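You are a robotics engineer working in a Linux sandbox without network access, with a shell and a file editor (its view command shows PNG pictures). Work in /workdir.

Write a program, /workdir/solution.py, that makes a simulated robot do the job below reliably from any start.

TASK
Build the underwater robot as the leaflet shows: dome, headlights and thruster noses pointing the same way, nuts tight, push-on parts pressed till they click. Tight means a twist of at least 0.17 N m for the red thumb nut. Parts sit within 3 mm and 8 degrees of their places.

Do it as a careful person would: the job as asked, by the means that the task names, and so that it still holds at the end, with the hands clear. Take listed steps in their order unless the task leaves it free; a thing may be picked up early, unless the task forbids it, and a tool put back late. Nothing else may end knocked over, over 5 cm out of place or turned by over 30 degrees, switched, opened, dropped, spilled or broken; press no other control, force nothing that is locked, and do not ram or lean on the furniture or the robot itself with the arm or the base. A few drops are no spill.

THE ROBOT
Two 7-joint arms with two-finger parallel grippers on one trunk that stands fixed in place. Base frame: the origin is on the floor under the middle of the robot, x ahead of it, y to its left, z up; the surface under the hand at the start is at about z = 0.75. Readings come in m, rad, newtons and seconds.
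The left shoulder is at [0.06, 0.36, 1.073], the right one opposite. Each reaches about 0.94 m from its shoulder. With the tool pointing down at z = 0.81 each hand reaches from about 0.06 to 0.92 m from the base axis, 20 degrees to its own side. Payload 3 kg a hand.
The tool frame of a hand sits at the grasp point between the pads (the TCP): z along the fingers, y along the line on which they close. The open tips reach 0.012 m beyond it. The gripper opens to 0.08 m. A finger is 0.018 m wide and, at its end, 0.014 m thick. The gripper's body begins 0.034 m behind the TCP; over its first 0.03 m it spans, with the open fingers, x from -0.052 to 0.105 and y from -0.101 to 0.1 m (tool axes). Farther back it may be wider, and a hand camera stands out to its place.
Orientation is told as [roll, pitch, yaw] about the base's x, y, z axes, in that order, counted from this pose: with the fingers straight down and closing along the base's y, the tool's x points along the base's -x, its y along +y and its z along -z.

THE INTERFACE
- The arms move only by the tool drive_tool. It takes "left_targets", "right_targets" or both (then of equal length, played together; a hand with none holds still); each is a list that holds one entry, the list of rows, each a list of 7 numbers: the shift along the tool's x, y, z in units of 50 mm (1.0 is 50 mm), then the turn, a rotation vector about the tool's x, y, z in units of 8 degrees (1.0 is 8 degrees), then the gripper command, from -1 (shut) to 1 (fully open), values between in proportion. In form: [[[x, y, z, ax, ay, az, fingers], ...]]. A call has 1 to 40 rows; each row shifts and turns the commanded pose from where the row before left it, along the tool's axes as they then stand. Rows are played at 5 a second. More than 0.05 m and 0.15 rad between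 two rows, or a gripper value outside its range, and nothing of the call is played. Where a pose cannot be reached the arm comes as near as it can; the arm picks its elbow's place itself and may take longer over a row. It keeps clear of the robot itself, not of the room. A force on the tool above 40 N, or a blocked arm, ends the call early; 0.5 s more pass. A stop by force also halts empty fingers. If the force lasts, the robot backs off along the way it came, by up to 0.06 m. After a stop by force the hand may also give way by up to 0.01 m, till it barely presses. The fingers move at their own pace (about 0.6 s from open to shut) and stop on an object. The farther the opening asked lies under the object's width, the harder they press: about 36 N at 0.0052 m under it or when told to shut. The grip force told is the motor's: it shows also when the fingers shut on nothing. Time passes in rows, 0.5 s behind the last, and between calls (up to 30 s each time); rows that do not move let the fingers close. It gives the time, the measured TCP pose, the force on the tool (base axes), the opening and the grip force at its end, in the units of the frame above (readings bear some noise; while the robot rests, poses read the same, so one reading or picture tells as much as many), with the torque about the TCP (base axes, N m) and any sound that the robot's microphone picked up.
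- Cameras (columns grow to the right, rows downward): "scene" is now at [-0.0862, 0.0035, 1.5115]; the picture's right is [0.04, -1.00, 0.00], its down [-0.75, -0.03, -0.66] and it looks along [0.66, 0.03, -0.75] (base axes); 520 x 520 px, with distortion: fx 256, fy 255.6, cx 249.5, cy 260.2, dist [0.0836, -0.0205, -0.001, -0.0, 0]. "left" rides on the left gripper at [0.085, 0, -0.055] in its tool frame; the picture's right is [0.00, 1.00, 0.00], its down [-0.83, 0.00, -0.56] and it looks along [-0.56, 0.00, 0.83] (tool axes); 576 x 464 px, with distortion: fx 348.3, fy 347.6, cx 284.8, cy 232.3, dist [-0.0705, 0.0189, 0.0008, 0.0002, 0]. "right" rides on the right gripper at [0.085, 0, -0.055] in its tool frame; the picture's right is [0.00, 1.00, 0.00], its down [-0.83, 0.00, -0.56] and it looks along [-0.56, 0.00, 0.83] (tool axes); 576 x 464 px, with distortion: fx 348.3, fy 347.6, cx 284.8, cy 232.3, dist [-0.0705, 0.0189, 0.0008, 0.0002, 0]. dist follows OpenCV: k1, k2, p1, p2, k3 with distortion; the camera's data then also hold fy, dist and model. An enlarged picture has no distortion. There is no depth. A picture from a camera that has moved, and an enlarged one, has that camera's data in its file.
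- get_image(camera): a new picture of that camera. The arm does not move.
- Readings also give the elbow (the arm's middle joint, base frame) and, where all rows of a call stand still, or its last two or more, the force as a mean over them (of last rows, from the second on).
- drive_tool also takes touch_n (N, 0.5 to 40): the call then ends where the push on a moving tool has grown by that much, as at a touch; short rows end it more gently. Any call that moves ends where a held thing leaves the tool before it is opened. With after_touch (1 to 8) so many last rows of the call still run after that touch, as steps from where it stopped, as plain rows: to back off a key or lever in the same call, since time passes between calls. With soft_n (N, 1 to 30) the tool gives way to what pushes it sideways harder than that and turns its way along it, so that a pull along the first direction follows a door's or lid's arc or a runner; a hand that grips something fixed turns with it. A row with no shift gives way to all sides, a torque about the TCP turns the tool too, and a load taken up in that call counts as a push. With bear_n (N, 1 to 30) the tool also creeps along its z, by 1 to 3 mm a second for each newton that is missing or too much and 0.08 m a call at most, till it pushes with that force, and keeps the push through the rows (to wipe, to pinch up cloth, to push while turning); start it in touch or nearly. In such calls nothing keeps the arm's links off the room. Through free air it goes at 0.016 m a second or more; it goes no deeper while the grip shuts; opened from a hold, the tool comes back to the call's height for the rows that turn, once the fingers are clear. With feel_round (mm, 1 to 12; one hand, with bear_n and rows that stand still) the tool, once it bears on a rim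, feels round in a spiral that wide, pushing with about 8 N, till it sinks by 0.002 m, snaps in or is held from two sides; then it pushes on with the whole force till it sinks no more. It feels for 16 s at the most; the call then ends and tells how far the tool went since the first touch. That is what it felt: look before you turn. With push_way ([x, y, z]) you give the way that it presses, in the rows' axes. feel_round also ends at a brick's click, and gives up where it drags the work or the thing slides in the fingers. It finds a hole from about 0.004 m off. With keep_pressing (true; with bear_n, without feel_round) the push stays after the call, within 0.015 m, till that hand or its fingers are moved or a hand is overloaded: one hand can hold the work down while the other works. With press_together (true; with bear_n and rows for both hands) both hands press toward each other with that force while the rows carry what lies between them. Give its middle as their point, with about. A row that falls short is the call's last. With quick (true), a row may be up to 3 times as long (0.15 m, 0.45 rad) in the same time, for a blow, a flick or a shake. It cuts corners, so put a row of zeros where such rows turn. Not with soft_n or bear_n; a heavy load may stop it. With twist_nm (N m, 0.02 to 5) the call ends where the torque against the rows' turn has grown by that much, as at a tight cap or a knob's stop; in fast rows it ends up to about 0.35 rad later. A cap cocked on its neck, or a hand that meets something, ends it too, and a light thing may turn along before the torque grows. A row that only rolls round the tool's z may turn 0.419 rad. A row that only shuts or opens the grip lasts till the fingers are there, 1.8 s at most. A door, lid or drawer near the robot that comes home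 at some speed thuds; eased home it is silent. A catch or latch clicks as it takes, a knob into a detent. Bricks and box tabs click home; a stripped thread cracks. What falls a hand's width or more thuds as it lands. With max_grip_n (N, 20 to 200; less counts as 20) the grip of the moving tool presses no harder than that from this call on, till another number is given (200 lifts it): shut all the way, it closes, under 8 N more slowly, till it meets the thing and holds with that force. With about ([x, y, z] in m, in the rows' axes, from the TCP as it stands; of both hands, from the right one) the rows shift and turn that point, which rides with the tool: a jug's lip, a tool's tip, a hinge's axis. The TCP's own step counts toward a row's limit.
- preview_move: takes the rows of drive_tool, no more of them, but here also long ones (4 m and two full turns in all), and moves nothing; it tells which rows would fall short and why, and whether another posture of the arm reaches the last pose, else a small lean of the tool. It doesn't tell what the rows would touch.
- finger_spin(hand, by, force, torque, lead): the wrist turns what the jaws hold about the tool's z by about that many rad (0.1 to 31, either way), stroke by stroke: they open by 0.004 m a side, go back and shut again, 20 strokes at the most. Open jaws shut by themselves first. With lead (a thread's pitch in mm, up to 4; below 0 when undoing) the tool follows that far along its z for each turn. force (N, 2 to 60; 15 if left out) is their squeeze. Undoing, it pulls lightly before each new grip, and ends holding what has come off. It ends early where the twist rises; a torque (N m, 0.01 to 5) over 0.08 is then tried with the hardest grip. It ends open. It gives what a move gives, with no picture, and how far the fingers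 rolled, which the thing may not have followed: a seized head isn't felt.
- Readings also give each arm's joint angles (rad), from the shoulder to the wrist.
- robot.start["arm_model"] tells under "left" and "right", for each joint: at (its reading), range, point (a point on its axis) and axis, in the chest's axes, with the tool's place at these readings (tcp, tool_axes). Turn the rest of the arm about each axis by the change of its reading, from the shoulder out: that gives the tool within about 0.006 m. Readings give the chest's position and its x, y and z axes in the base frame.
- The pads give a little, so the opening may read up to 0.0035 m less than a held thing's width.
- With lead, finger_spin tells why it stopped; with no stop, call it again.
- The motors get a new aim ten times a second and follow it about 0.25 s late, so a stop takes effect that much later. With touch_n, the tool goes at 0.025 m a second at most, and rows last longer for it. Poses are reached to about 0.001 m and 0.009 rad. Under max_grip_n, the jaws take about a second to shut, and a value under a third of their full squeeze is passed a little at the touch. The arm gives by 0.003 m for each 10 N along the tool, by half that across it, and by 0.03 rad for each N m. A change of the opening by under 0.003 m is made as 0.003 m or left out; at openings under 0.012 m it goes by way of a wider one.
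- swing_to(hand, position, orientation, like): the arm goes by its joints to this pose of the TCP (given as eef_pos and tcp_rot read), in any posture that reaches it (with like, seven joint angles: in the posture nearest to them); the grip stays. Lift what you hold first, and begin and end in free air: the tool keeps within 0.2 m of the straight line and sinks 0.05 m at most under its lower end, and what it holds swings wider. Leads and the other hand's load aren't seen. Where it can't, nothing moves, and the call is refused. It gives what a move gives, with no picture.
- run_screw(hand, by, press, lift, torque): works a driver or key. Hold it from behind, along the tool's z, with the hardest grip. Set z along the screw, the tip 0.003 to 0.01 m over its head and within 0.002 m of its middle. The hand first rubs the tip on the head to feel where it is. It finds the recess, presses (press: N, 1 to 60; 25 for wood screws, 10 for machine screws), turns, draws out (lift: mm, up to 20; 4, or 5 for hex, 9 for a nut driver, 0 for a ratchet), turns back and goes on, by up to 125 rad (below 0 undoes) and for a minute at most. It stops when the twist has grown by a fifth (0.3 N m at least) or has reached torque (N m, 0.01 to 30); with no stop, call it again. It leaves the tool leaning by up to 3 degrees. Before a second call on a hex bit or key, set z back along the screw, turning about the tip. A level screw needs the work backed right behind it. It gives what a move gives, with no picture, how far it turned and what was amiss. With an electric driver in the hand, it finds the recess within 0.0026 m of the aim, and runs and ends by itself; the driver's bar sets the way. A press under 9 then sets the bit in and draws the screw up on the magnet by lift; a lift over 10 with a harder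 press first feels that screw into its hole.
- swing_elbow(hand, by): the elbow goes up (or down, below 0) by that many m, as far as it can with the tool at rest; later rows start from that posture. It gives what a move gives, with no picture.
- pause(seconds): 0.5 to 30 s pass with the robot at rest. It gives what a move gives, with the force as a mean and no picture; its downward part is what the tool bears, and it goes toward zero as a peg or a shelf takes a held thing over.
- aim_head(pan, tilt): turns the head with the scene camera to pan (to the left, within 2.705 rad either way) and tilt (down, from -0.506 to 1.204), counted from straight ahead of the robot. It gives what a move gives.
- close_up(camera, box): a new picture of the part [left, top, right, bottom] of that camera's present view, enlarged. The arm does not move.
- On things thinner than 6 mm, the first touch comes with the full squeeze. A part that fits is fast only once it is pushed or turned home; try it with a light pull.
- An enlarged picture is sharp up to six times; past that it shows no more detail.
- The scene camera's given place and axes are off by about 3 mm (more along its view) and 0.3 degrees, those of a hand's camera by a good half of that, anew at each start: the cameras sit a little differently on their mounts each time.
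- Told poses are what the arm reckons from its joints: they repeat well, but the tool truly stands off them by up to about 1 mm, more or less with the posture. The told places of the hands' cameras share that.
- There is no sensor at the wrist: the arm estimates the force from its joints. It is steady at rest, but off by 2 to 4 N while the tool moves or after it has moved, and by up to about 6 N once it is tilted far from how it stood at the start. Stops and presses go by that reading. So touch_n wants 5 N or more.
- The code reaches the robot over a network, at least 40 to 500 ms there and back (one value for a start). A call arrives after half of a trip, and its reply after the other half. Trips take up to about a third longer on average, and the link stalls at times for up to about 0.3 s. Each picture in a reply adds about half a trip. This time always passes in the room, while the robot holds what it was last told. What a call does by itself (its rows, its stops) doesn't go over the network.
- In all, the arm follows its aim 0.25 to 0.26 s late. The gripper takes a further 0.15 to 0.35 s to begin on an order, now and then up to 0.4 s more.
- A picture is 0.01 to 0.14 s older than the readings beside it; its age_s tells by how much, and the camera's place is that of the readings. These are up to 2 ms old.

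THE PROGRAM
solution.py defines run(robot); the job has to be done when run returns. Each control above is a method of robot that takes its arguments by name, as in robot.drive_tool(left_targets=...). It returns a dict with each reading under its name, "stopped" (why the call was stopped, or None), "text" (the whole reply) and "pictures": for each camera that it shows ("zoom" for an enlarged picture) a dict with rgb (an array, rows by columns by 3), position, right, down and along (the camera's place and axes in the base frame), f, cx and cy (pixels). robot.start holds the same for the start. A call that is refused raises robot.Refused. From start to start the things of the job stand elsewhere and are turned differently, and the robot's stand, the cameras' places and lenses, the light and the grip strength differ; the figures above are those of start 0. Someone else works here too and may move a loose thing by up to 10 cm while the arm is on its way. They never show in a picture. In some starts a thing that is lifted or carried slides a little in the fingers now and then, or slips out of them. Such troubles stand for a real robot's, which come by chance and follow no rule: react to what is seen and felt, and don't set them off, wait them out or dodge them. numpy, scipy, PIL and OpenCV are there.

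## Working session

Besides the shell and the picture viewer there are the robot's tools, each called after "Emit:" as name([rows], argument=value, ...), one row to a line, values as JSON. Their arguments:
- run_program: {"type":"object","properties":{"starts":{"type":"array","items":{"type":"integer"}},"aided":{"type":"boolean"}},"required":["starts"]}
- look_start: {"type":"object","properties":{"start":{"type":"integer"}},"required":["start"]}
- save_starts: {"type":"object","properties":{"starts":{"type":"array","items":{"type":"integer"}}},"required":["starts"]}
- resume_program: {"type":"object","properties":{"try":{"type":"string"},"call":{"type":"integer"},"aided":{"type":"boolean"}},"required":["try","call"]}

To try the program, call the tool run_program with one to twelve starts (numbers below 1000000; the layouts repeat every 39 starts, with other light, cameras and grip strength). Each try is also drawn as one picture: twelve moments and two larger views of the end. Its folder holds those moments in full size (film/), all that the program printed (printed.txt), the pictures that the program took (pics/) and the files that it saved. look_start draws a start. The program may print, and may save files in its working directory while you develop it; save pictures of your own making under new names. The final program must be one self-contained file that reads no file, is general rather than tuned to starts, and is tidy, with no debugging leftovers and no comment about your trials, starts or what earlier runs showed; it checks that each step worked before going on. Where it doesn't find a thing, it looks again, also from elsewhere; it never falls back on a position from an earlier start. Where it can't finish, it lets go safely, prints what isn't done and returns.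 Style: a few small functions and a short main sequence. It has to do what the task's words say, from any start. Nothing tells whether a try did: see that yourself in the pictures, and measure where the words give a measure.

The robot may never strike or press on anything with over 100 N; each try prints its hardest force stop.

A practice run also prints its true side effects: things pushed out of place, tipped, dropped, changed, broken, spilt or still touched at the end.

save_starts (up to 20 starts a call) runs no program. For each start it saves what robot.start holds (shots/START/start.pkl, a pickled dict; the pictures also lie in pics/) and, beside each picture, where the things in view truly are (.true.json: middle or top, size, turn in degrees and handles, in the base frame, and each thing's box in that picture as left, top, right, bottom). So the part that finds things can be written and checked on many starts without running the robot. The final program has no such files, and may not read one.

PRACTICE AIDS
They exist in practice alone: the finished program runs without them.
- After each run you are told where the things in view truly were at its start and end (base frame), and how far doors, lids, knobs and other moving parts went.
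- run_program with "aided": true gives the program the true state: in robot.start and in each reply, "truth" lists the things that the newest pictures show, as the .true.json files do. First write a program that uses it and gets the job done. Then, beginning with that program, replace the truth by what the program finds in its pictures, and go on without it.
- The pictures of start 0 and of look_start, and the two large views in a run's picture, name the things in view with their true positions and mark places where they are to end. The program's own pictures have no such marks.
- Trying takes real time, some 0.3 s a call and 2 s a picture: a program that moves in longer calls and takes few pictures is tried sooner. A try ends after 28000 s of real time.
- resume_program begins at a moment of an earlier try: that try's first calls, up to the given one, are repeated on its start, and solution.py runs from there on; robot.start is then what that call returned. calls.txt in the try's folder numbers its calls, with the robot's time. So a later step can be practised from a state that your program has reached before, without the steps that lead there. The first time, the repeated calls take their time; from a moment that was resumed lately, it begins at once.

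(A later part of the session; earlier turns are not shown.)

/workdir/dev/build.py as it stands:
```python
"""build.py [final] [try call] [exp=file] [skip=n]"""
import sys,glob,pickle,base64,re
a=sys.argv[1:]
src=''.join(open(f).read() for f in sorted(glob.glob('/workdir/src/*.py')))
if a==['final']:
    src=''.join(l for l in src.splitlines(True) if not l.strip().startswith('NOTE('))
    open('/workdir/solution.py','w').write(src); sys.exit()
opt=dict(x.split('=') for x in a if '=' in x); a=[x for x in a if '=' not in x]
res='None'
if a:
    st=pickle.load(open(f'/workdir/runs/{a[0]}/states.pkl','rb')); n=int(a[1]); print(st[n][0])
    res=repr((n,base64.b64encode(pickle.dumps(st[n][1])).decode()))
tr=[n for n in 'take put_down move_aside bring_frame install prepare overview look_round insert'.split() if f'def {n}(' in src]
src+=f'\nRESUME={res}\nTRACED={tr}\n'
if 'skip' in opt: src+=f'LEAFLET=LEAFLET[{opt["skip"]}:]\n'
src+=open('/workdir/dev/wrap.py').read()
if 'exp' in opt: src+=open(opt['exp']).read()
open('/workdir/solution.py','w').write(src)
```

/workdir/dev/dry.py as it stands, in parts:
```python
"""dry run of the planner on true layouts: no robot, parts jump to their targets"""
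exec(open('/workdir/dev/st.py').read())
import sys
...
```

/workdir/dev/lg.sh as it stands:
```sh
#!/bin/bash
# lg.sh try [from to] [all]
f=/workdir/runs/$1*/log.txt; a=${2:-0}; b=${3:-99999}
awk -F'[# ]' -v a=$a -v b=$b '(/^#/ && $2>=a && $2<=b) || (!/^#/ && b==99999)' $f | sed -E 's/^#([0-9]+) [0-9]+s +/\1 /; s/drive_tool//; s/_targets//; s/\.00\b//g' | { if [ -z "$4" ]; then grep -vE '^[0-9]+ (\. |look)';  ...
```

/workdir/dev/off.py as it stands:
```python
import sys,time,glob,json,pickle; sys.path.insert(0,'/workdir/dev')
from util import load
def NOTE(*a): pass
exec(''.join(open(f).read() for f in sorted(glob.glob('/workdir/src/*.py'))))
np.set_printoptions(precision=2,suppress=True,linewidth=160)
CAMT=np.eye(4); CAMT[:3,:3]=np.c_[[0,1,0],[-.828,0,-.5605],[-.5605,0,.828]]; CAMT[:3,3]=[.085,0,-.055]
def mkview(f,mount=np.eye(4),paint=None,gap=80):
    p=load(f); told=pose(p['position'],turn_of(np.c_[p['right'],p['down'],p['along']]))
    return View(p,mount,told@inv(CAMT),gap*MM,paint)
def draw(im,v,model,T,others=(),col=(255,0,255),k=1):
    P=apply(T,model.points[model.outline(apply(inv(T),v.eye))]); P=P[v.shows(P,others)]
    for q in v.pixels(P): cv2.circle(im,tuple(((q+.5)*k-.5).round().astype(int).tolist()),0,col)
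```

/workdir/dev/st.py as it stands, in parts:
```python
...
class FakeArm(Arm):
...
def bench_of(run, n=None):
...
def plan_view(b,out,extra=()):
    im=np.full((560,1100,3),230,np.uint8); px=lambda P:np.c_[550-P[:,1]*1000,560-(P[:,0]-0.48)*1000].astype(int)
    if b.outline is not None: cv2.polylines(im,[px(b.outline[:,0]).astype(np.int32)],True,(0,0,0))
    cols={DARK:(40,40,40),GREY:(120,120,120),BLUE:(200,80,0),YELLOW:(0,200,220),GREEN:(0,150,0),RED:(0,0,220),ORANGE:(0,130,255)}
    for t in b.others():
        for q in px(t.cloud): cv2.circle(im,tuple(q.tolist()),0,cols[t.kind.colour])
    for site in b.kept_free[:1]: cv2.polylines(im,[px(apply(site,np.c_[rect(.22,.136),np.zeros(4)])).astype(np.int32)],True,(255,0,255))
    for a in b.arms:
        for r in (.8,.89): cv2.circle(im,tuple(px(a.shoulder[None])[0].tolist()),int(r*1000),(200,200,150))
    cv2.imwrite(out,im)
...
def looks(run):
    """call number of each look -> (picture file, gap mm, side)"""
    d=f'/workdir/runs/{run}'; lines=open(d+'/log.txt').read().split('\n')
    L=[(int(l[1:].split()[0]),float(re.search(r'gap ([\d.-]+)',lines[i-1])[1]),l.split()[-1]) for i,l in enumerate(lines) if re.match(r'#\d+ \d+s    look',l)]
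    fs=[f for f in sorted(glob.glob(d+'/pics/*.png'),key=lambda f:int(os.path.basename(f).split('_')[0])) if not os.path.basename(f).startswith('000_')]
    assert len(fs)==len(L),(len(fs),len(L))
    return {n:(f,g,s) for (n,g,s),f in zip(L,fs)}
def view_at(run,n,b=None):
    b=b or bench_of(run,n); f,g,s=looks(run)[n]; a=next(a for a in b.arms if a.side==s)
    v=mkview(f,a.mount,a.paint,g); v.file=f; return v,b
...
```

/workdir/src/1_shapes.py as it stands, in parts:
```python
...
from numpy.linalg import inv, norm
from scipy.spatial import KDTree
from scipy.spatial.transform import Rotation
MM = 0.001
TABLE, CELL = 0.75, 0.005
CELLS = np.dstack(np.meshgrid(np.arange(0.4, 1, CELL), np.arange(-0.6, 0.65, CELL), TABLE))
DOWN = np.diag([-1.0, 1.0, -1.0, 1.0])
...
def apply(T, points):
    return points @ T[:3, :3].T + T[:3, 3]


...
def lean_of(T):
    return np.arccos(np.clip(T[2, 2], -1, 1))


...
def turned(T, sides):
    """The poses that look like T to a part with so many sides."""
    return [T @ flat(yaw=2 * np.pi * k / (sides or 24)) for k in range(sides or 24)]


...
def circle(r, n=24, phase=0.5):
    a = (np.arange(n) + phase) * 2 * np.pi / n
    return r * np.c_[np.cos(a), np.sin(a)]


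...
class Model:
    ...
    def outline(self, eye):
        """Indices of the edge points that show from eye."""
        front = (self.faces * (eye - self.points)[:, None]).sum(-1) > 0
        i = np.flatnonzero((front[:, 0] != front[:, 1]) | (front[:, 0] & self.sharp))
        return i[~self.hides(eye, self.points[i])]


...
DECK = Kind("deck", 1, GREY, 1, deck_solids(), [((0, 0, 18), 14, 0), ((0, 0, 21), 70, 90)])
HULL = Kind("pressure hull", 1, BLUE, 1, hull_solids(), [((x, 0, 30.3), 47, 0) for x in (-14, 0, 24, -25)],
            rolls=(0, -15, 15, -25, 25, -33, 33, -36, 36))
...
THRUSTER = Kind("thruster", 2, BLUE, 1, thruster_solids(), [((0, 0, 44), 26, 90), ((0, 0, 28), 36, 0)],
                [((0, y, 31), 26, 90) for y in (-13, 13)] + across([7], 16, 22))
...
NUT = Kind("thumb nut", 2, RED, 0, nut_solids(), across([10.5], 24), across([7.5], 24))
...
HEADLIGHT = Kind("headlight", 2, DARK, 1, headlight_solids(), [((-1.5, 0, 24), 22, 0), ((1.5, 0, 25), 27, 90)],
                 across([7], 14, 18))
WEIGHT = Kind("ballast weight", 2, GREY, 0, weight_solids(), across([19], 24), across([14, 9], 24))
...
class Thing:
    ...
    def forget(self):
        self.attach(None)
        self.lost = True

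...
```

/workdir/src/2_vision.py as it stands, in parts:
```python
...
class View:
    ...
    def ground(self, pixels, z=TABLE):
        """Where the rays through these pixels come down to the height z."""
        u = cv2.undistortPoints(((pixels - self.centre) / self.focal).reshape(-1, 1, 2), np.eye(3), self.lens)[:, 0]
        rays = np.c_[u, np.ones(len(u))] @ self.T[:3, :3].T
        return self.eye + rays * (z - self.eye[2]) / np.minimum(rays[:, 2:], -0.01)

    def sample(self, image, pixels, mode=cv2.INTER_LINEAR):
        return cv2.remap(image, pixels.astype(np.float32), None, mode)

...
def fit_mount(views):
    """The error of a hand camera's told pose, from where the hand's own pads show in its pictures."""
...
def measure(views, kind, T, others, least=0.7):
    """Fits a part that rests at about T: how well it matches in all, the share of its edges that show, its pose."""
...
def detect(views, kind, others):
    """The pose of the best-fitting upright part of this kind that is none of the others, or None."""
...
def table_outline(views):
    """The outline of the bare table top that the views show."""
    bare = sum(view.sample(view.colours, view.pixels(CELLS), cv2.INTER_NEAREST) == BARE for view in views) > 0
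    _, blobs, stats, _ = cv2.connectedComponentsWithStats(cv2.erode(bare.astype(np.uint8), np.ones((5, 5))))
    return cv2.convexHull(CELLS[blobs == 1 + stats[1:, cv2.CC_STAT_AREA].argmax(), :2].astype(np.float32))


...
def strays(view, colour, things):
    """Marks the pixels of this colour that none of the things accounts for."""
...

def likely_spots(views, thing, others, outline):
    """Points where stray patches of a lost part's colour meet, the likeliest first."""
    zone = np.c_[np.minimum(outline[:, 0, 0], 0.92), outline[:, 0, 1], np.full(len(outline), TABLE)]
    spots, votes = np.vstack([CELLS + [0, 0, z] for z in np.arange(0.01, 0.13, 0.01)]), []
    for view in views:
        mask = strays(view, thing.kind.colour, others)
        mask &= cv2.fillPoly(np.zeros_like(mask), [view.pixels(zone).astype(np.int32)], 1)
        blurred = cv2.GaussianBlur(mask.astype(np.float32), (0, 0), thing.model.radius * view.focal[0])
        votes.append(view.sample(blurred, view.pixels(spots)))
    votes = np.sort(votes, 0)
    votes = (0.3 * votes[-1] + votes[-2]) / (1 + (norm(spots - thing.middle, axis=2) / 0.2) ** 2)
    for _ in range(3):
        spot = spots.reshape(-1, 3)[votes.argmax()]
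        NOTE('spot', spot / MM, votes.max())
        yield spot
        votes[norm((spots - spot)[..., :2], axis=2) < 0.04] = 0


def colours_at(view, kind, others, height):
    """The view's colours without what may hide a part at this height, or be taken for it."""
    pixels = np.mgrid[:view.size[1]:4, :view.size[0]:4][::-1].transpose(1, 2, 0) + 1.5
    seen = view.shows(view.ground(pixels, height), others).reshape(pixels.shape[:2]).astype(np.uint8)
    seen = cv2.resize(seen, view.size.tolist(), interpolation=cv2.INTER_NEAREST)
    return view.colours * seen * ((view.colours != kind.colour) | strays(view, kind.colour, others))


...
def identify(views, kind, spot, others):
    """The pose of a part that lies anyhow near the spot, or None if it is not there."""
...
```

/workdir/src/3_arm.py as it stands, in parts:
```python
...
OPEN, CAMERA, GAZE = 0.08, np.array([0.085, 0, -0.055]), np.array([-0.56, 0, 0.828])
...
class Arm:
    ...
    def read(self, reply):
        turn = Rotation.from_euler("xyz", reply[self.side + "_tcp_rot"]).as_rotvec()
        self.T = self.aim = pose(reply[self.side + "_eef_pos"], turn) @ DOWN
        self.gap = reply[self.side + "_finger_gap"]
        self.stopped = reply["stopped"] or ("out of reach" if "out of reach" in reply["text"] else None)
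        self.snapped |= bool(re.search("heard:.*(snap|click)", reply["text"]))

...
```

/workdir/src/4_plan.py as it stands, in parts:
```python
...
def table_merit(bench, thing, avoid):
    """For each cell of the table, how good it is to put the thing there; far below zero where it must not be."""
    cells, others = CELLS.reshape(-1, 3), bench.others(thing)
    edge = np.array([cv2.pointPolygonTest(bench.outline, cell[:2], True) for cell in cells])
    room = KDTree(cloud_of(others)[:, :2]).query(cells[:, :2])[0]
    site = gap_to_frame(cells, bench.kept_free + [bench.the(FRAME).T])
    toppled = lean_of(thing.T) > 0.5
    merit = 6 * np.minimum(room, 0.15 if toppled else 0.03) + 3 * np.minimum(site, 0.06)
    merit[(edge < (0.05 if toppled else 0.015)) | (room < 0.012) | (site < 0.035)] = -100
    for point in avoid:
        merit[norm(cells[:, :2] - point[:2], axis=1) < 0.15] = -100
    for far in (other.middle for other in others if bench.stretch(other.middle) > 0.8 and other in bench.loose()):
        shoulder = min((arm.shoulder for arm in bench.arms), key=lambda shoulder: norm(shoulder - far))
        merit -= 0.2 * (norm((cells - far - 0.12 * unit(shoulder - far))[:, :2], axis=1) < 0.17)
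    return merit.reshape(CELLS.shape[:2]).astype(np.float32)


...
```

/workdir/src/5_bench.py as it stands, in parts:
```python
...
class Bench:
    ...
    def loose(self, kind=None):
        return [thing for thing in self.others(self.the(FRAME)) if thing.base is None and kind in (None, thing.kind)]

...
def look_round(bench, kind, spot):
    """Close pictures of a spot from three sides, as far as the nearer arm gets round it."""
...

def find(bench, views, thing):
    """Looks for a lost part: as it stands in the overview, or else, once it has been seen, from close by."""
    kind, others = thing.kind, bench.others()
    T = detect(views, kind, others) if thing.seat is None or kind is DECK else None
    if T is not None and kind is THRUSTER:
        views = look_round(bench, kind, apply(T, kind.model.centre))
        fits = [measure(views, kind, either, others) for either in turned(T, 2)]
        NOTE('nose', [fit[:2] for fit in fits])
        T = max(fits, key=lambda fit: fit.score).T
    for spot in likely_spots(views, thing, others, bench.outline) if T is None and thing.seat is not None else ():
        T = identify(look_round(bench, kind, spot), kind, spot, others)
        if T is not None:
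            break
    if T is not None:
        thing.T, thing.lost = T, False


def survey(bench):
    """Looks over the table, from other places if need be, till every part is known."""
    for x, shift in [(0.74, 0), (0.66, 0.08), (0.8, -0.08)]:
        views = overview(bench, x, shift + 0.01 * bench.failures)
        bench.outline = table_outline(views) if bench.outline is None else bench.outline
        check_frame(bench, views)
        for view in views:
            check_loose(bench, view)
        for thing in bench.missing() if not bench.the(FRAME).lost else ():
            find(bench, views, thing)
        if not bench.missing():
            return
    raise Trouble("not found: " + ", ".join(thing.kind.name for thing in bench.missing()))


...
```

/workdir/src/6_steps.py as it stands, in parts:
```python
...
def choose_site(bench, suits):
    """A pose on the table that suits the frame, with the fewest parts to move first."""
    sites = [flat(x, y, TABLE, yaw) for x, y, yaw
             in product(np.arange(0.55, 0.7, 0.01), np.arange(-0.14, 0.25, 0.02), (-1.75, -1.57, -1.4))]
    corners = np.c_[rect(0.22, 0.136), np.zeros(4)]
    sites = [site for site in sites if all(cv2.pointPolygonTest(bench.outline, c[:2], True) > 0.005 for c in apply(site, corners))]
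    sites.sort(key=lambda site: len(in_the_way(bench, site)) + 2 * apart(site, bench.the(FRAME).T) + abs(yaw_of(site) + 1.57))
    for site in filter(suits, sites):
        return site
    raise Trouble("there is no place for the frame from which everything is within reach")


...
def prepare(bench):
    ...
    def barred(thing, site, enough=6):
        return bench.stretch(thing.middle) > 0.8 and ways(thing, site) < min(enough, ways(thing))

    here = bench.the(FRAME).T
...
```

```bash
cd /workdir; cat > dev/ed.py <<'E'
def sub(f,a,b,n=1):
    s=open(f).read(); assert s.count(a)>=1,(f,a); open(f,'w').write(s.replace(a,b) if n==0 else s.replace(a,b,n))
def between(f,a,b,new):
    s=open(f).read(); i=s.index(a); j=s.index(b,i) if b else len(s); open(f,'w').write(s[:i]+new+s[j:])
S1,S2,S3,S4,S5,S6=['/workdir/src/'+x for x in '1_shapes.py 2_vision.py 3_arm.py 4_plan.py 5_bench.py 6_steps.py'.split()]
E
python3 - <<'E'
exec(open('/workdir/dev/ed.py').read())
between(S2,'def likely_spots','def colours_at','''def likely_spots(views, kind, others, outline, near, doubt):
    """Points about `doubt` from `near` where stray patches of a kind's colour meet, the likeliest first."""
    zone = np.c_[np.minimum(outline[:, 0, 0], 0.92), outline[:, 0, 1], np.full(len(outline), TABLE)]
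    spots, votes = np.vstack([CELLS + [0, 0, z] for z in np.arange(0.008, 0.13, 0.008)]), []
    for view in views:
        pixels = np.mgrid[:view.size[1], :view.size[0]][::-1].transpose(1, 2, 0)
        mask = strays(view, kind.colour, others) * inside(view.ground(pixels), zone).reshape(pixels.shape[:2])
        blur = 0.4 * kind.model.radius * view.focal[0] / norm(near - view.eye)
        votes.append(view.sample(cv2.GaussianBlur(mask.astype(np.float32), (0, 0), blur), view.pixels(spots)))
    votes = (0.3 * sum(votes) + np.sort(votes, 0)[-2]) / (1 + (norm(spots - near, axis=2) / doubt) ** 2)
    for _ in range(3):
        spot = spots.reshape(-1, 3)[votes.argmax()]
        NOTE('spot', spot / MM, votes.max())
        yield spot
        votes[norm((spots - spot)[..., :2], axis=2) < 0.04] = 0


''')
sub(S2,'''    zone = np.c_[np.minimum(outline[:, 0, 0], 0.92), outline[:, 0, 1], np.full(len(outline), TABLE)]
''','')
sub(S2,'''        pixels = np.mgrid[:view.size[1], :view.size[0]][::-1].transpose(1, 2, 0)
        mask = strays(view, kind.colour, others) * inside(view.ground(pixels), zone).reshape(pixels.shape[:2])
''','''        ground = view.ground(view.grid(1))
        mask = strays(view, kind.colour, others) * (on_table(ground, outline) & (ground[:, 0] < 0.93)).reshape(view.size[::-1])
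''')
sub(S2,'''    pixels = np.mgrid[:view.size[1]:4, :view.size[0]:4][::-1].transpose(1, 2, 0) + 1.5
''','''    pixels = view.grid(4) + 1.5
''')
sub(S2,'''    def sample(self''','''    def grid(self, step):
        return np.mgrid[:self.size[1]:step, :self.size[0]:step][::-1].transpose(1, 2, 0)

    def sample(self''')
sub(S2,'''    return cv2.convexHull(CELLS[blobs == 1 + stats[1:, cv2.CC_STAT_AREA].argmax(), :2].astype(np.float32))
''','''    return ConvexHull(CELLS[blobs == 1 + stats[1:, cv2.CC_STAT_AREA].argmax(), :2]).equations


def inland(points, outline):
    """How far inside the table's outline the points lie."""
    return -(points[:, :2] @ outline[:, :2].T + outline[:, 2]).max(1)
''')
sub(S2,'"""The outline of the bare table top that the views show."""','"""The outline of the bare table top that the views show, as the equations of its sides."""')
sub(S2,'''        mask = strays(view, kind.colour, others) * (on_table(ground, outline) & (ground[:, 0] < 0.93)).reshape(view.size[::-1])
''','''        in_front = (inland(ground, outline) > -0.01) & (ground[:, 0] < 0.93)
        mask = strays(view, kind.colour, others) * in_front.reshape(view.size[::-1])
''')
sub(S1,'import KDTree','import ConvexHull, KDTree')
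sub(S4,'''    edge = np.array([cv2.pointPolygonTest(bench.outline, cell[:2], True) for cell in cells])
    room = ''','''    edge, room = inland(cells, bench.outline), ''')
sub(S4,'3 * np.minimum(site, 0.06)','3 * np.minimum(site, 0.06) + 2 * np.minimum(edge, 0.07)')
sub(S6,'''    sites = [site for site in sites if all(cv2.pointPolygonTest(bench.outline, c[:2], True) > 0.005 for c in apply(site, corners))]
''','''    sites = [site for site in sites if inland(apply(site, corners), bench.outline).min() > 0.005]
''')
between(S5,'def find(','def survey','''def find_upright(bench, views, kind):
    """The pose of a part that stands in the overview; which way a thruster points is seen from close by."""
    T = detect(views, kind, bench.others())
    if T is None or kind is not THRUSTER:
        return T
    views = look_round(bench, kind, apply(T, kind.model.centre))
    fits = [measure(views, kind, either, bench.others()) for either in turned(T, 2)]
    NOTE('nose', np.array([fit[:2] for fit in fits]))
    return max(fits, key=lambda fit: fit.score).T


def find_anyhow(bench, views, thing):
    """The pose of a lost part that may have fallen, from close looks at the likeliest spots."""
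    kind, others = thing.kind, bench.others()
    for spot in likely_spots(views, kind, others, bench.outline, thing.middle, 0.2):
        close = look_round(bench, kind, spot)
        T = identify(close, kind, next(likely_spots(close, kind, others, bench.outline, spot, 0.06)), others)
        if T is not None:
            return T
    return None


def find(bench, views, thing):
    T = find_upright(bench, views, thing.kind) if thing.seat is None or thing.kind is DECK else None
    if T is None and thing.seat is not None:
        T = find_anyhow(bench, views, thing)
    if T is not None:
        thing.T, thing.lost = T, False


''')
sub('/workdir/dev/st.py',"    if b.outline is not None: cv2.polylines(im,[px(b.outline[:,0]).astype(np.int32)],True,(0,0,0))\n","""    C=CELLS.reshape(-1,3)
    for q in px(C[abs(inland(C,b.outline))<.0025]): cv2.circle(im,tuple(q.tolist()),1,(0,0,0))
""")
sub('/workdir/dev/st.py',"    return b\n","    if b.outline is not None and b.outline.ndim==3: b.outline=ConvexHull(b.outline[:,0]).equations\n    return b\n")
E
python3 dev/build.py exp=/tmp/e1.py; python3 - <<'E'
exec(open('/workdir/dev/st.py').read())
def NOTE(*a): print(*a)
run='020_start5'; L=looks(run); ns=sorted(L)[:4]; b=bench_of(run,16)
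vs=[view_at(run,n)[0] for n in ns]
fit_mount(vs[:2]); fit_mount(vs[2:]); b.outline=table_outline(vs)
for k in (THRUSTER,WEIGHT,HEADLIGHT,NUT):
    t=b.loose(k)[0]; t.forget(); t0=time.time(); list(likely_spots(vs,k,b.others(),b.outline,t.middle+.03,.2)); print(t.middle/MM,time.time()-t0); t.lost=False
def travel(b,arm,T): print(arm.side,T[:3,3]/MM,T[:3,:3]@GAZE,np.degrees(lean_of(T@DOWN)))
FakeArm.look=lambda s:1
for k in (THRUSTER,HULL,DECK):
    t=b.loose(k)[0]; t.forget(); t0=time.time();look_round(b,k,t.middle); print(time.time()-t0); t.lost=False
E
```

```text
mount [ 2.79 -2.46  0.37  0.64  2.47 -0.22] 1.0
mount [-0.57  0.31 -3.68 -1.19 -1.54 -2.86] 1.0Traceback (most recent call last):
  File "<stdin>", line 7, in <module>
  File "<string>", line 993, in loose
  File "<string>", line 987, in the
StopIteration
```

```bash
cd /workdir; python3 - <<'E'
exec(open('/workdir/dev/st.py').read())
def NOTE(*a): print(*a)
run='020_start5'; L=looks(run); ns=sorted(L)[:4]; b=bench_of(run,19)
vs=[view_at(run,n)[0] for n in ns]
fit_mount(vs[:2]); fit_mount(vs[2:]); b.outline=table_outline(vs)
for k in (THRUSTER,WEIGHT,HEADLIGHT,NUT):
    t=b.loose(k)[0]; t.forget(); t0=time.time(); list(likely_spots(vs,k,b.others(),b.outline,t.middle+.03,.2)); print(t.middle/MM,time.time()-t0); t.lost=False
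def travel(b,arm,T): print(arm.side,T[:3,3]/MM,T[:3,:3]@GAZE,np.degrees(lean_of(T@DOWN)))
FakeArm.look=lambda s:1
for k in (THRUSTER,HULL,DECK):
    t=b.loose(k)[0]; t.forget(); t0=time.time();look_round(b,k,t.middle); print(time.time()-t0); t.lost=False
E
```

```text
mount [ 2.79 -2.46  0.37  0.64  2.47 -0.22] 1.0
mount [-0.57  0.31 -3.68 -1.19 -1.54 -2.86] 1.0
spot [610. -65. 814.] 0.23606475231429722
spot [570. -70. 758.] 0.1215462013017606
spot [ 590. -105.  758.] 0.05760836353322467
[594.4  -61.01 774.42] 1.8795983791351318
spot [ 775. -155.  774.] 1.3041037474722157
spot [ 855. -130.  766.] 0.2944724026065488
spot [ 770. -115.  822.] 0.2466526755527313
[ 768.91 -151.81  764.05] 1.661454200744629
spot [ 800. -325.  774.] 0.9786610962189621
spot [ 790. -285.  830.] 0.24264885070863804
spot [ 785. -245.  878.] 0.18801196384980776
[ 796.26 -325.69  768.72] 1.8622899055480957
spot [705.  30. 758.] 1.9429961010839825
spot [710.  70. 806.] 0.2895541599136113
spot [710. -10. 814.] 0.25325031449126134
[706.1   29.38 757.5 ] 1.4798202514648438
right [583.15 -88.18 888.59] [ 0.21  0.52 -0.83] 0.0
right [623.81 -61.01 888.59] [-0.56  0.   -0.83] 0.0
right [583.15 -33.83 888.59] [ 0.21 -0.52 -0.83] 0.0
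3.1795494556427
right [ 800.21 -184.54  939.46] [ 0.28  0.44 -0.85] 33.408893411844595
right [ 888.93 -222.25  939.46] [-0.3   0.43 -0.85] 33.40889341184459
right [802.26 -66.47 931.75] [ 0.5 -0.5 -0.7] 11.459155902616466
2.201188087463379
left [ 831.04  276.91 1006.48] [ 0.4   0.4  -0.83] 0.0
left [ 882.78  328.65 1029.11] [ 0.  0. -1.] 34.37746770784939
left [ 831.04  438.37 1006.48] [ 0.4  -0.4  -0.83] 0.0
2.409703016281128
```

```bash
cd /workdir; python3 - <<'E'
exec(open('/workdir/dev/ed.py').read())
sub(S2,'(1 + (norm(spots - near, axis=2) / doubt) ** 2)','(1 + (norm((spots - near)[..., :2], axis=2) / doubt) ** 2 + 2 * (spots[..., 2] - TABLE))')
E
python3 dev/build.py exp=/tmp/e1.py
```

```text
(no output)
```

Emit:
run_program(starts=[2,7,3,8])

```text
start 2: the program ran to its end; ended at 1185 s after 344 calls; force stops 0; side effects: rov propeller1 is still touched; picture: runs/021_start2/film.png
truly, at the start (base frame, m): vehicle frame middle [0.752, 0.096, 0.794], turned -91.0 degrees; pressure hull middle [0.889, -0.068, 0.779], turned -69.0 degrees; vehicle deck middle [0.838, 0.392, 0.767], turned -107.0 degrees; ballast weight middle [0.719, -0.055, 0.764], turned -76.0 degrees; ballast weight middle [0.772, -0.17, 0.764], turned -96.0 degrees; battery pack middle [0.791, -0.326, 0.768], turned -106.0 degrees; thruster middle [0.775, -0.109, 0.774], turned -115.0 degrees; headlight middle [0.72, -0.174, 0.769], turned -70.0 degrees; red thumb nut middle [0.634, -0.089, 0.757], turned -97.0 degrees; propeller middle [0.665, -0.221, 0.759], turned -83.0 degrees; propeller guard middle [0.609, 0.184, 0.764], turned -96.0 degrees; float middle [0.641, 0.256, 0.766], turned -92.0 degrees; float middle [0.669, 0.334, 0.766], turned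 -77.0 degrees; thruster middle [0.831, -0.194, 0.774], turned -97.0 degrees; headlight middle [0.587, -0.287, 0.769], turned -83.0 degrees; red thumb nut middle [0.659, -0.15, 0.757], turned -93.0 degrees
truly, at the end (base frame, m): vehicle frame middle [0.752, 0.096, 0.794], turned -91.0 degrees; pressure hull middle [0.889, -0.068, 0.779], turned -69.0 degrees; vehicle deck middle [0.838, 0.392, 0.767], turned -107.0 degrees; battery pack middle [0.817, -0.419, 0.768], turned 89.0 degrees; red thumb nut middle [0.634, -0.089, 0.757], turned -97.0 degrees; propeller middle [0.665, -0.221, 0.759], turned -83.0 degrees; float middle [0.669, 0.334, 0.766], turned -77.0 degrees; headlight middle [0.639, -0.389, 0.769], turned 109.0 degrees; red thumb nut middle [0.659, -0.15, 0.757], turned -93.0 degrees; propeller middle [0.595, -0.232, 0.814], turned -94.0 degrees; float middle [0.694, 0.403, 0.766], turned -92.0 degrees; float middle [0.62, 0.459, 0.766], turned -91.0 degrees
tion.py", line 1146, in take
    arm, grasp = move.arm, move.grasp
                 ^^^^^^^^
AttributeError: 'NoneType' object has no attribute 'arm'

start 7: the program ran to its end; ended at 5709 s after 1819 calls; force stops 0; side effects: rov beacon on the floor; picture: runs/021_start7/film.png
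truly, at the start (base frame, m): vehicle frame middle [0.824, 0.085, 0.794], turned -96.0 degrees; pressure hull middle [0.85, -0.154, 0.779], turned -82.0 degrees; vehicle deck middle [0.829, 0.368, 0.767], turned -93.0 degrees; ballast weight middle [0.712, -0.04, 0.764], turned -86.0 degrees; ballast weight middle [0.771, -0.103, 0.764], turned -70.0 degrees; battery pack middle [0.803, -0.285, 0.768], turned -115.0 degrees; thruster middle [0.656, -0.027, 0.774], turned -102.0 degrees; headlight middle [0.582, -0.133, 0.769], turned -99.0 degrees; red thumb nut middle [0.592, -0.015, 0.757], turned -118.0 degrees; propeller middle [0.594, -0.204, 0.759], turned -73.0 degrees; propeller guard middle [0.695, 0.171, 0.764], turned -86.0 degrees; float middle [0.653, 0.247, 0.766], turned -83.0 degrees; float middle [0.665, 0.328, 0.766], turned -114.0 degrees; thruster middle [0.764, -0.156, 0.774], turned -70.0 degrees; headlight middle [0.699, -0.345, 0.769], turned -86.0 degrees; red thumb nut middle [0.768, -0.217, 0.757], turned -120.0 degrees
truly, at the end (base frame, m): vehicle frame middle [0.824, 0.085, 0.794], turned -96.0 degrees; pressure hull middle [0.85, -0.154, 0.779], turned -82.0 degrees; vehicle deck middle [0.829, 0.368, 0.767], turned -93.0 degrees; ballast weight middle [0.66, -0.006, 0.764], turned -6.0 degrees; ballast weight middle [0.771, -0.103, 0.764], turned -70.0 degrees; battery pack middle [0.803, -0.285, 0.768], turned -115.0 degrees; thruster middle [0.82, -0.436, 0.774], turned -73.0 degrees; headlight middle [0.582, -0.133, 0.769], turned -99.0 degrees; red thumb nut middle [0.61, 0.042, 0.757], turned 10.0 degrees; propeller middle [0.594, -0.204, 0.759], turned -73.0 degrees; propeller guard middle [0.695, 0.171, 0.764], turned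 -86.0 degrees; float middle [0.625, 0.24, 0.766], turned -120.0 degrees; float middle [0.665, 0.328, 0.766], turned -114.0 degrees; thruster middle [0.764, -0.156, 0.774], turned -70.0 degrees; headlight middle [0.699, -0.345, 0.769], turned -86.0 degrees; red thumb nut middle [0.768, -0.217, 0.757], turned -120.0 degrees

start 3: the program ran to its end; ended at 2002 s after 632 calls; force stops 0; side effects: none; picture: runs/021_start3/film.png
truly, at the start (base frame, m): vehicle frame middle [0.797, 0.072, 0.794], turned -96.0 degrees; pressure hull middle [0.87, -0.196, 0.779], turned -70.0 degrees; vehicle deck middle [0.913, 0.335, 0.767], turned -90.0 degrees; ballast weight middle [0.764, -0.098, 0.764], turned -86.0 degrees; ballast weight middle [0.771, -0.165, 0.764], turned -105.0 degrees; battery pack middle [0.822, -0.341, 0.768], turned -84.0 degrees; thruster middle [0.71, -0.1, 0.774], turned -116.0 degrees; headlight middle [0.744, -0.26, 0.769], turned -104.0 degrees; red thumb nut middle [0.625, -0.092, 0.757], turned -79.0 degrees; propeller middle [0.67, -0.223, 0.759], turned -82.0 degrees; propeller guard middle [0.669, 0.173, 0.764], turned -112.0 degrees; float middle [0.788, 0.264, 0.766], turned -52.0 degrees; float middle [0.778, 0.371, 0.766], turned -61.0 degrees; thruster middle [0.713, -0.165, 0.774], turned -104.0 degrees; headlight middle [0.745, -0.311, 0.769], turned -123.0 degrees; red thumb nut middle [0.609, -0.138, 0.757], turned -80.0 degrees
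truly, at the end (base frame, m): vehicle frame middle [0.797, 0.072, 0.794], turned -96.0 degrees; pressure hull middle [0.824, -0.332, 0.779], turned -149.0 degrees; vehicle deck middle [0.913, 0.335, 0.767], turned -90.0 degrees; ballast weight middle [0.764, -0.098, 0.764], turned -86.0 degrees; ballast weight middle [0.771, -0.165, 0.764], turned -105.0 degrees; battery pack middle [0.788, -0.436, 0.768], turned -175.0 degrees; thruster middle [0.71, -0.1, 0.774], turned -116.0 degrees; headlight middle [0.744, -0.26, 0.769], turned -104.0 degrees; red thumb nut middle [0.625, -0.092, 0.757], turned -79.0 degrees; propeller middle [0.67, -0.223, 0.759], turned -82.0 degrees; propeller guard middle [0.699, 0.163, 0.764], turned -113.0 degrees; float middle [0.788, 0.264, 0.766], turned -52.0 degrees; float middle [0.778, 0.371, 0.766], turned -61.0 degrees; thruster middle [0.713, -0.165, 0.774], turned -104.0 degrees; headlight middle [0.739, -0.465, 0.763], turned -114.0 degrees; red thumb nut middle [0.609, -0.138, 0.757], turned -80.0 degrees

start 8: the program ran to its end; ended at 4104 s after 1297 calls; force stops 1, the hardest at 40 N; side effects: none; picture: runs/021_start8/film.png
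truly, at the start (base frame, m): vehicle frame middle [0.785, 0.066, 0.794], turned -95.0 degrees; pressure hull middle [0.908, -0.137, 0.779], turned -67.0 degrees; vehicle deck middle [0.834, 0.331, 0.767], turned -89.0 degrees; ballast weight middle [0.814, -0.081, 0.764], turned -66.0 degrees; ballast weight middle [0.662, -0.028, 0.764], turned -58.0 degrees; battery pack middle [0.814, -0.289, 0.768], turned -124.0 degrees; thruster middle [0.583, -0.02, 0.774], turned -110.0 degrees; headlight middle [0.803, -0.133, 0.769], turned -54.0 degrees; red thumb nut middle [0.62, -0.094, 0.757], turned -83.0 degrees; propeller middle [0.604, -0.19, 0.759], turned -105.0 degrees; propeller guard middle [0.612, 0.162, 0.764], turned -111.0 degrees; float middle [0.72, 0.248, 0.766], turned -88.0 degrees; float middle [0.656, 0.319, 0.766], turned -111.0 degrees; thruster middle [0.707, -0.085, 0.774], turned -77.0 degrees; headlight middle [0.74, -0.212, 0.769], turned -61.0 degrees; red thumb nut middle [0.616, -0.141, 0.757], turned -92.0 degrees
truly, at the end (base frame, m): vehicle frame middle [0.785, 0.066, 0.794], turned -95.0 degrees; pressure hull middle [0.908, -0.137, 0.779], turned -67.0 degrees; vehicle deck middle [0.834, 0.331, 0.767], turned -89.0 degrees; ballast weight middle [0.814, -0.081, 0.764], turned -66.0 degrees; ballast weight middle [0.654, -0.201, 0.762], turned -91.0 degrees; battery pack middle [0.814, -0.289, 0.768], turned -124.0 degrees; thruster middle [0.666, 0.081, 0.764], turned -158.0 degrees; headlight middle [0.803, -0.133, 0.769], turned -54.0 degrees; red thumb nut middle [0.62, -0.094, 0.757], turned -83.0 degrees; propeller middle [0.604, -0.19, 0.759], turned -105.0 degrees; propeller guard middle [0.596, 0.345, 0.764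], turned -106.0 degrees; float middle [0.72, 0.248, 0.766], turned -88.0 degrees; float middle [0.656, 0.319, 0.766], turned -111.0 degrees; thruster middle [0.707, -0.085, 0.774], turned -77.0 degrees; headlight middle [0.74, -0.212, 0.769], turned -61.0 degrees; red thumb nut middle [0.664, -0.225, 0.757], turned 44.0 degrees
```

```bash
cd /workdir; for s in 2 3; do echo == $s; dev/lg.sh 021_start$s | grep -E 'DROPPED|RECOV|FAILED|TROUBLE|identified|> take|nose|Error' | cut -c1-175 | head -60; done
```

```text
== 2
27 nose [0.75 0.69 0.63 0.65]
36 nose [0.70 0.67 0.64 0.62]
36 > take headlight@[587.47 -283.66 750]-81.02 right cost 0.1 tilt 0 w 22 to [624.76 -328.47 750] lean 0
44 DROPPED headlight
69 identified headlight [591.05 -316.75 757.59] lean 78.10 match 0.70 edges 0.79
69 > take headlight@[591.05 -316.75 757.59]108.82 lean 78 right cost 5.8 tilt 24 w 27 to [640.50 -391.47 750] lean 0
107 identified headlight [638.94 -391.24 750.69] lean 2.11 match 0.72 edges 0.74
107 RECOVERED headlight
107 > take battery pack@[790.61 -325.51 750]73.54 right cost 0.5 tilt 0 w 42 to [820 -420 750] lean 0
115 DROPPED battery pack
140 identified battery pack [805.94 -409.34 785.50] lean 170.68 match 0.85 edges 0.60
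149 identified battery pack [804.46 -409.56 785.63] lean 169.74 match 0.82 edges 0.67
149 > take battery pack@[804.46 -409.56 785.63]-128.59 lean 170 right cost 5.6 tilt 132 w 42 to [802.60 -417.37 764] lean 90
188 identified battery pack [800.51 -417.21 764.99] lean 90.53 match 0.87 edges 0.76
188 > take battery pack@[800.51 -417.21 764.99]83.51 lean 91 right cost 3.4 tilt 84 w 42 to [837.16 -423.91 764.34] lean 91
227 identified battery pack [806.21 -415.12 766.27] lean 91.97 match 0.93 edges 0.78
227 > take battery pack@[806.21 -415.12 766.27]74.87 lean 92 right cost 0.6 tilt 90 w 42 to [802.41 -419.89 765.12] lean 92
265 identified battery pack [833.14 -419.53 765.70] lean 90.77 match 0.84 edges 0.68
265 > take battery pack@[833.14 -419.53 765.70]-90.98 lean 91 right cost 6.5 tilt 48 w 42 to [817.37 -419.95 752.09] lean 9
305 identified battery pack [817.13 -419.46 751.32] lean 0.45 match 0.82 edges 0.72
305 RECOVERED battery pack
305 > take propeller guard@[610.11 184.09 750]24.46 right cost 0.3 tilt 0 w 46 to [610 180 750] lean 0
313 DROPPED propeller guard
337 identified propeller guard [657.32 192.96 747.17] lean 0.53 match 0.73 edges 0.74
337 RECOVERED propeller guard
337 > take propeller@[595.26 -229.14 750]26.10 left cost 0.0 tilt 0 w 12 to [592.58 -226.18 750] lean 0
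344 FAILED propeller the left arm was stopped on its way: out of reach
344 > take pressure hull@[885.14 -54.63 750]-68.64
AttributeError: 'NoneType' object has no attribute 'arm'
== 3
27 nose [0.71 0.67 0.63 0.65]
36 nose [0.69 0.67 0.62 0.64]
36 > take headlight@[748.40 -309.50 750]-122.52 right cost 0.0 tilt 0 w 22 to [745.83 -403.69 750] lean 0
44 DROPPED headlight
69 identified battery pack [795.84 -417.21 750.78] lean 4.22 match 0.84 edges 0.61
78 identified headlight [737 -111.64 750.09] lean 82.16 match 0.18 edges 0.61
78 TROUBLE there is no way to move the headlight
93 TROUBLE there is no way to move the headlight
109 TROUBLE there is no way to move the headlight
125 TROUBLE there is no way to move the headlight
141 TROUBLE there is no way to move the headlight
157 TROUBLE there is no way to move the headlight
173 TROUBLE there is no way to move the headlight
189 TROUBLE there is no way to move the headlight
205 TROUBLE there is no way to move the headlight
205 FAILED headlight there is no way to move the headlight
205 > take battery pack@[796.02 -415.01 750]-85.14 right cost 1.6 tilt 0 w 42 to [790 -420 750] lean 0
215 DROPPED battery pack
240 identified battery pack [820.45 -421.16 764.47] lean 92.19 match 0.88 edges 0.68
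240 > take battery pack@[820.45 -421.16 764.47]-84.94 lean 92 right cost 4.7 tilt 42 w 42 to [790.23 -437.62 752.09] lean 9
280 identified battery pack [790.22 -436.37 750.73] lean 1.08 match 0.86 edges 0.71
280 RECOVERED battery pack
280 > take propeller guard@[669.78 173.64 750]8.02 left cost 0.0 tilt 0 w 46 to [655 180 750] lean 0
290 DROPPED propeller guard
316 identified propeller guard [698.86 164.84 748.67] lean 1.56 match 0.70 edges 0.66
316 RECOVERED propeller guard
316 > take propeller@[582.22 -268.03 750]42.39 right cost 0.0 tilt 0 w 12 to [638.01 -361.82 750] lean 0
326 DROPPED propeller
351 identified propeller [568.10 -358.68 762.83] lean 111.25 match 0.78 edges 0.67
351 > take propeller@[568.10 -358.68 762.83]-74.56 lean 111 right cost 2.8 tilt 114 w 12 to [628.95 -366 762.03] lean 111
390 identified propeller [628.20 -368.43 762.36] lean 114.39 match 0.83 edges 0.72
390 > take propeller@[628.20 -368.43 762.36]61.21 lean 114 right cost 2.3 tilt 114 w 12 to [628.86 -366.03 762.49] lean 114
428 identified propeller [632.91 -365.76 763.35] lean 115.27 match 0.78 edges 0.66
428 > take propeller@[632.91 -365.76 763.35]53.88 lean 115 right cost 2.4 tilt 114 w 12 to [621.33 -365.98 762.68] lean 115
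466 identified propeller [621 -367.08 762.62] lean 123.58 match 0.70 edges 0.68
466 TROUBLE there is no way to move the propeller
481 TROUBLE there is no way to move the propeller
497 TROUBLE there is no way to move the propeller
513 TROUBLE there is no way to move the propeller
529 TROUBLE there is no way to move the propeller
545 TROUBLE there is no way to move the propeller
561 TROUBLE there is no way to move the propeller
577 TROUBLE there is no way to move the propeller
593 TROUBLE there is no way to move the propeller
593 FAILED propeller there is no way to move the propeller
593 > take pressure hull@[867.20 -182.07 750]-69.45 right cost 16.6 tilt 38 w 47 to [822.25 -301.47 750] lean 0
604 DROPPED pressure hull
630 identified pressure hull [837.54 -324.72 750.29] lean 1.49 match 0.87 edges 0.67
630 RECOVERED pressure hull
```

```bash
cd /workdir; for s in 7 8; do echo == $s; dev/lg.sh 021_start$s | grep -E 'DROPPED|RECOV|FAILED|TROUBLE|identified|> take|nose|Error' | cut -c1-165 | awk '/DROPPED/{n=0} n++<12 || /RECOV|FAILED/'; done
```

```text
== 7
27 nose [0.70 0.60 0.61 0.58]
36 nose [0.68 0.63 0.60 0.60]
36 > take thruster@[655.62 -23.55 750]-102.58 right cost 0.3 tilt 0 w 26 to [653.97 -11.71 750] lean 0
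44 DROPPED thruster
69 identified thruster [556.85 -50.85 755.49] lean 69.17 match 0.80 edges 0.71
69 > take thruster@[556.85 -50.85 755.49]-75.10 lean 69 right cost 6.1 tilt 24 w 26 to [819.11 -431.67 750] lean 0
73 TROUBLE the fingers met something beside the thruster
87 > take thruster@[555.52 -51.02 755.49]-73.82 lean 69 right cost 6.4 tilt 24 w 26 to [819.04 -431.69 750] lean 0
90 TROUBLE the right arm was stopped on its way: out of reach
104 > take thruster@[555.52 -51.02 755.49]-73.82 lean 69 right cost 5.9 tilt 24 w 26 to [819.04 -431.69 750] lean 0
107 TROUBLE the right arm was stopped on its way: out of reach
121 > take thruster@[555.52 -51.02 755.49]-73.82 lean 69 right cost 7.9 tilt 30 w 26 to [819.04 -431.69 750] lean 0
161 identified thruster [819 -432.22 748.16] lean 0.68 match 0.83 edges 0.83
161 RECOVERED thruster
161 > take beacon@[698.16 -239.94 750]0 right cost 0.8 tilt 0 w 18 to [625 -330 750] lean 0
169 DROPPED beacon
194 identified beacon [411.03 -599.80 758.85] lean 151.61 match -0.30 edges 0.04
203 identified beacon [369.04 -577.90 793.20] lean 155.25 match -0.28 edges 0.07
212 identified beacon [437.13 -635.12 732.10] lean 90.07 match -0.34 edges 0.12
238 identified beacon [362.89 -608.12 793.56] lean 136.67 match -0.34 edges 0.10
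247 identified beacon [369.06 -623.39 790.45] lean 146.97 match -0.28 edges 0.05
256 identified beacon [366.90 -600.75 805.50] lean 152 match -0.30 edges 0.10
282 identified beacon [769.90 -228.97 721.82] lean 27.12 match -0.02 edges 0.48
291 identified beacon [772.07 -210.46 718.58] lean 17.81 match 0.03 edges 0.66
291 TROUBLE there is no way to move the beacon
306 TROUBLE there is no way to move the beacon
322 TROUBLE there is no way to move the beacon
418 FAILED beacon there is no way to move the beacon
426 DROPPED float
452 identified float [677.36 240.55 781.18] lean 178.47 match 0.87 edges 0.69
452 > take float@[677.36 240.55 781.18]-6.37 lean 178 left cost 0.3 tilt 180 w 46 to [624.93 240.42 782.77] lean 178
491 identified float [625.31 240.67 748.37] lean 0.21 match 0.90 edges 0.64
491 RECOVERED float
491 > take thumb nut@[588.98 -12.86 750]0 right cost 0.0 tilt 0 w 24 to [625 -15 750] lean 0
501 DROPPED thumb nut
525 identified thumb nut [653.82 5.22 760.18] lean 84.59 match 0.72 edges 0.65
525 > take propeller guard@[640.11 53.38 750]58.58 left cost 0.0 tilt 0 w 46 to [700 240 750] lean 0
540 > take thumb nut@[653.82 5.22 760.18]170.07 lean 85 left cost 6.4 tilt 42 w 24 to [608.58 43.30 751.84] lean 17
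579 identified thumb nut [605.31 40.51 767.80] lean 178.51 match 0.86 edges 0.71
579 > take thumb nut@[605.31 40.51 767.80]116.72 lean 179 right cost 0.7 tilt 180 w 24 to [610.06 45.19 765.21] lean 179
618 identified thumb nut [610.46 44.96 767.55] lean 178.31 match 0.81 edges 0.56
627 identified thumb nut [603.91 48.77 767.39] lean 143.31 match 0.71 edges 0.54
636 identified thumb nut [614.45 45.47 765.44] lean 145.68 match 0.76 edges 0.56
662 identified thumb nut [610.50 44.66 767.17] lean 179.19 match 0.85 edges 0.70
662 > take thumb nut@[610.50 44.66 767.17]-100.32 lean 179 left cost 0.5 tilt 180 w 24 to [609.99 44.89 765.07] lean 179
701 identified thumb nut [610.31 45.46 767.61] lean 178.29 match 0.80 edges 0.56
921 RECOVERED thumb nut
929 DROPPED ballast weight
956 identified ballast weight [683.19 -5.04 744.48] lean 19.75 match 0.49 edges 0.42
965 identified ballast weight [670.44 -19.43 761.59] lean 92.85 match 0.57 edges 0.58
976 identified ballast weight [693.86 -1.03 762.69] lean 104.36 match 0.67 edges 0.50
1003 identified ballast weight [675.46 -2.13 744.74] lean 29.87 match 0.54 edges 0.45
1014 identified ballast weight [689.94 1.32 762.98] lean 99.08 match 0.90 edges 0.57
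1023 identified ballast weight [695.27 150.34 757.08] lean 40.80 match 0.09 edges 0.54
1050 identified ballast weight [675.76 -2.03 744.78] lean 29.82 match 0.59 edges 0.42
1061 identified ballast weight [672.82 -20.83 747.54] lean 28.95 match 0.71 edges 0.58
1070 identified ballast weight [684.19 -7.89 744.05] lean 3.99 match 0.60 edges 0.53
1070 TROUBLE not found: ballast weight
1097 identified ballast weight [692.90 -0.25 763.18] lean 92.41 match 0.41 edges 0.43
1817 RECOVERED ballast weight
== 8
27 nose [0.72 0.80 0.83 0.83]
36 nose [0.74 0.76 0.67 0.67]
36 > take thruster@[585.09 -16.85 750]-109.24 left cost 0.2 tilt 0 w 26 to [656.14 93.26 750] lean 0
46 DROPPED thruster
72 identified thruster [683 65.11 759.84] lean 78 match 0.70 edges 0.72
72 TROUBLE there is no way to move the thruster
88 TROUBLE there is no way to move the thruster
104 TROUBLE there is no way to move the thruster
120 TROUBLE there is no way to move the thruster
136 TROUBLE there is no way to move the thruster
152 TROUBLE there is no way to move the thruster
168 TROUBLE there is no way to move the thruster
184 TROUBLE there is no way to move the thruster
200 TROUBLE there is no way to move the thruster
200 FAILED thruster there is no way to move the thruster
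210 DROPPED beacon
235 identified beacon [668.16 -241.42 760.53] lean 90.67 match 0.87 edges 0.78
244 identified propeller [680.70 -212.50 750.94] lean 0.09 match 0.90 edges 0.77
244 > take beacon@[668.16 -241.42 760.53]19.55 lean 91 right cost 7.1 tilt 36 w 18 to [655 -390 750] lean 0
283 identified beacon [654.95 -384.69 749.74] lean 0.24 match 0.85 edges 0.90
283 RECOVERED beacon
283 > take float@[583.26 408.36 750]0.23 left cost 0.1 tilt 0 w 46 to [640 480 750] lean 0
293 DROPPED float
319 identified float [660.39 495.47 770.81] lean 88.64 match 0.95 edges 0.81
319 > take float@[660.39 495.47 770.81]-66.30 lean 89 left cost 4.6 tilt 54 w 46 to [685 555 750] lean 0
359 identified float [685.31 555.45 779.15] lean 179.73 match 0.97 edges 0.94
359 > take float@[685.31 555.45 779.15]-62.89 lean 180 left cost 5.4 tilt 144 w 46 to [684.19 554.02 772.90] lean 90
398 identified float [686.57 586.13 770.01] lean 89.69 match 0.96 edges 0.95
398 > take float@[686.57 586.13 770.01]86.29 lean 90 left cost 4.2 tilt 36 w 46 to [685 555 750] lean 0
437 identified float [684.85 555.14 779.22] lean 179.41 match 0.97 edges 0.92
437 > take float@[684.85 555.14 779.22]20.75 lean 179 left cost 5.7 tilt 144 w 46 to [697.43 554.21 772.90] lean 90
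444 TROUBLE the left arm was stopped on its way: stopped in row 5 (left hand): the held thing left the tool; the commanded pose is now the measured one
448 TROUBLE the float has slipped out
474 identified float [673.13 560.38 746.88] lean 0.74 match 0.97 edges 0.96
474 RECOVERED float
483 FAILED thumb nut the right arm was stopped on its way: stopped in row 27 (right hand): the force on the tool passed its limit at 40 N (the readings are from afte
492 DROPPED ballast weight
502 TROUBLE a thumb nut is not where it was
527 identified thumb nut [665 -225.91 766.24] lean 177.81 match 0.72 edges 0.87
538 identified ballast weight [656.44 84.93 777.05] lean 59.05 match -0.11 edges 0.34
549 identified ballast weight [655.35 -201.34 746.33] lean 3.12 match 0.57 edges 0.51
560 identified ballast weight [616.16 99.91 748.71] lean 86.02 match 0.22 edges 0.35
587 identified ballast weight [655.97 -201.96 745.40] lean 2.21 match 0.57 edges 0.52
598 identified ballast weight [611.84 78.60 755.50] lean 85.81 match 0.15 edges 0.30
607 identified ballast weight [610.20 183.24 757.39] lean 41.27 match 0.04 edges 0.55
634 identified ballast weight [652.27 -208.88 747.77] lean 19.80 match 0.60 edges 0.49
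643 identified ballast weight [715.45 -79.29 763.74] lean 16.50 match 0.14 edges 0.43
654 identified ballast weight [712.58 49.56 884.45] lean 53.27 match 0.22 edges 0.46
1295 FAILED ballast weight the fingers met something beside the thumb nut
```

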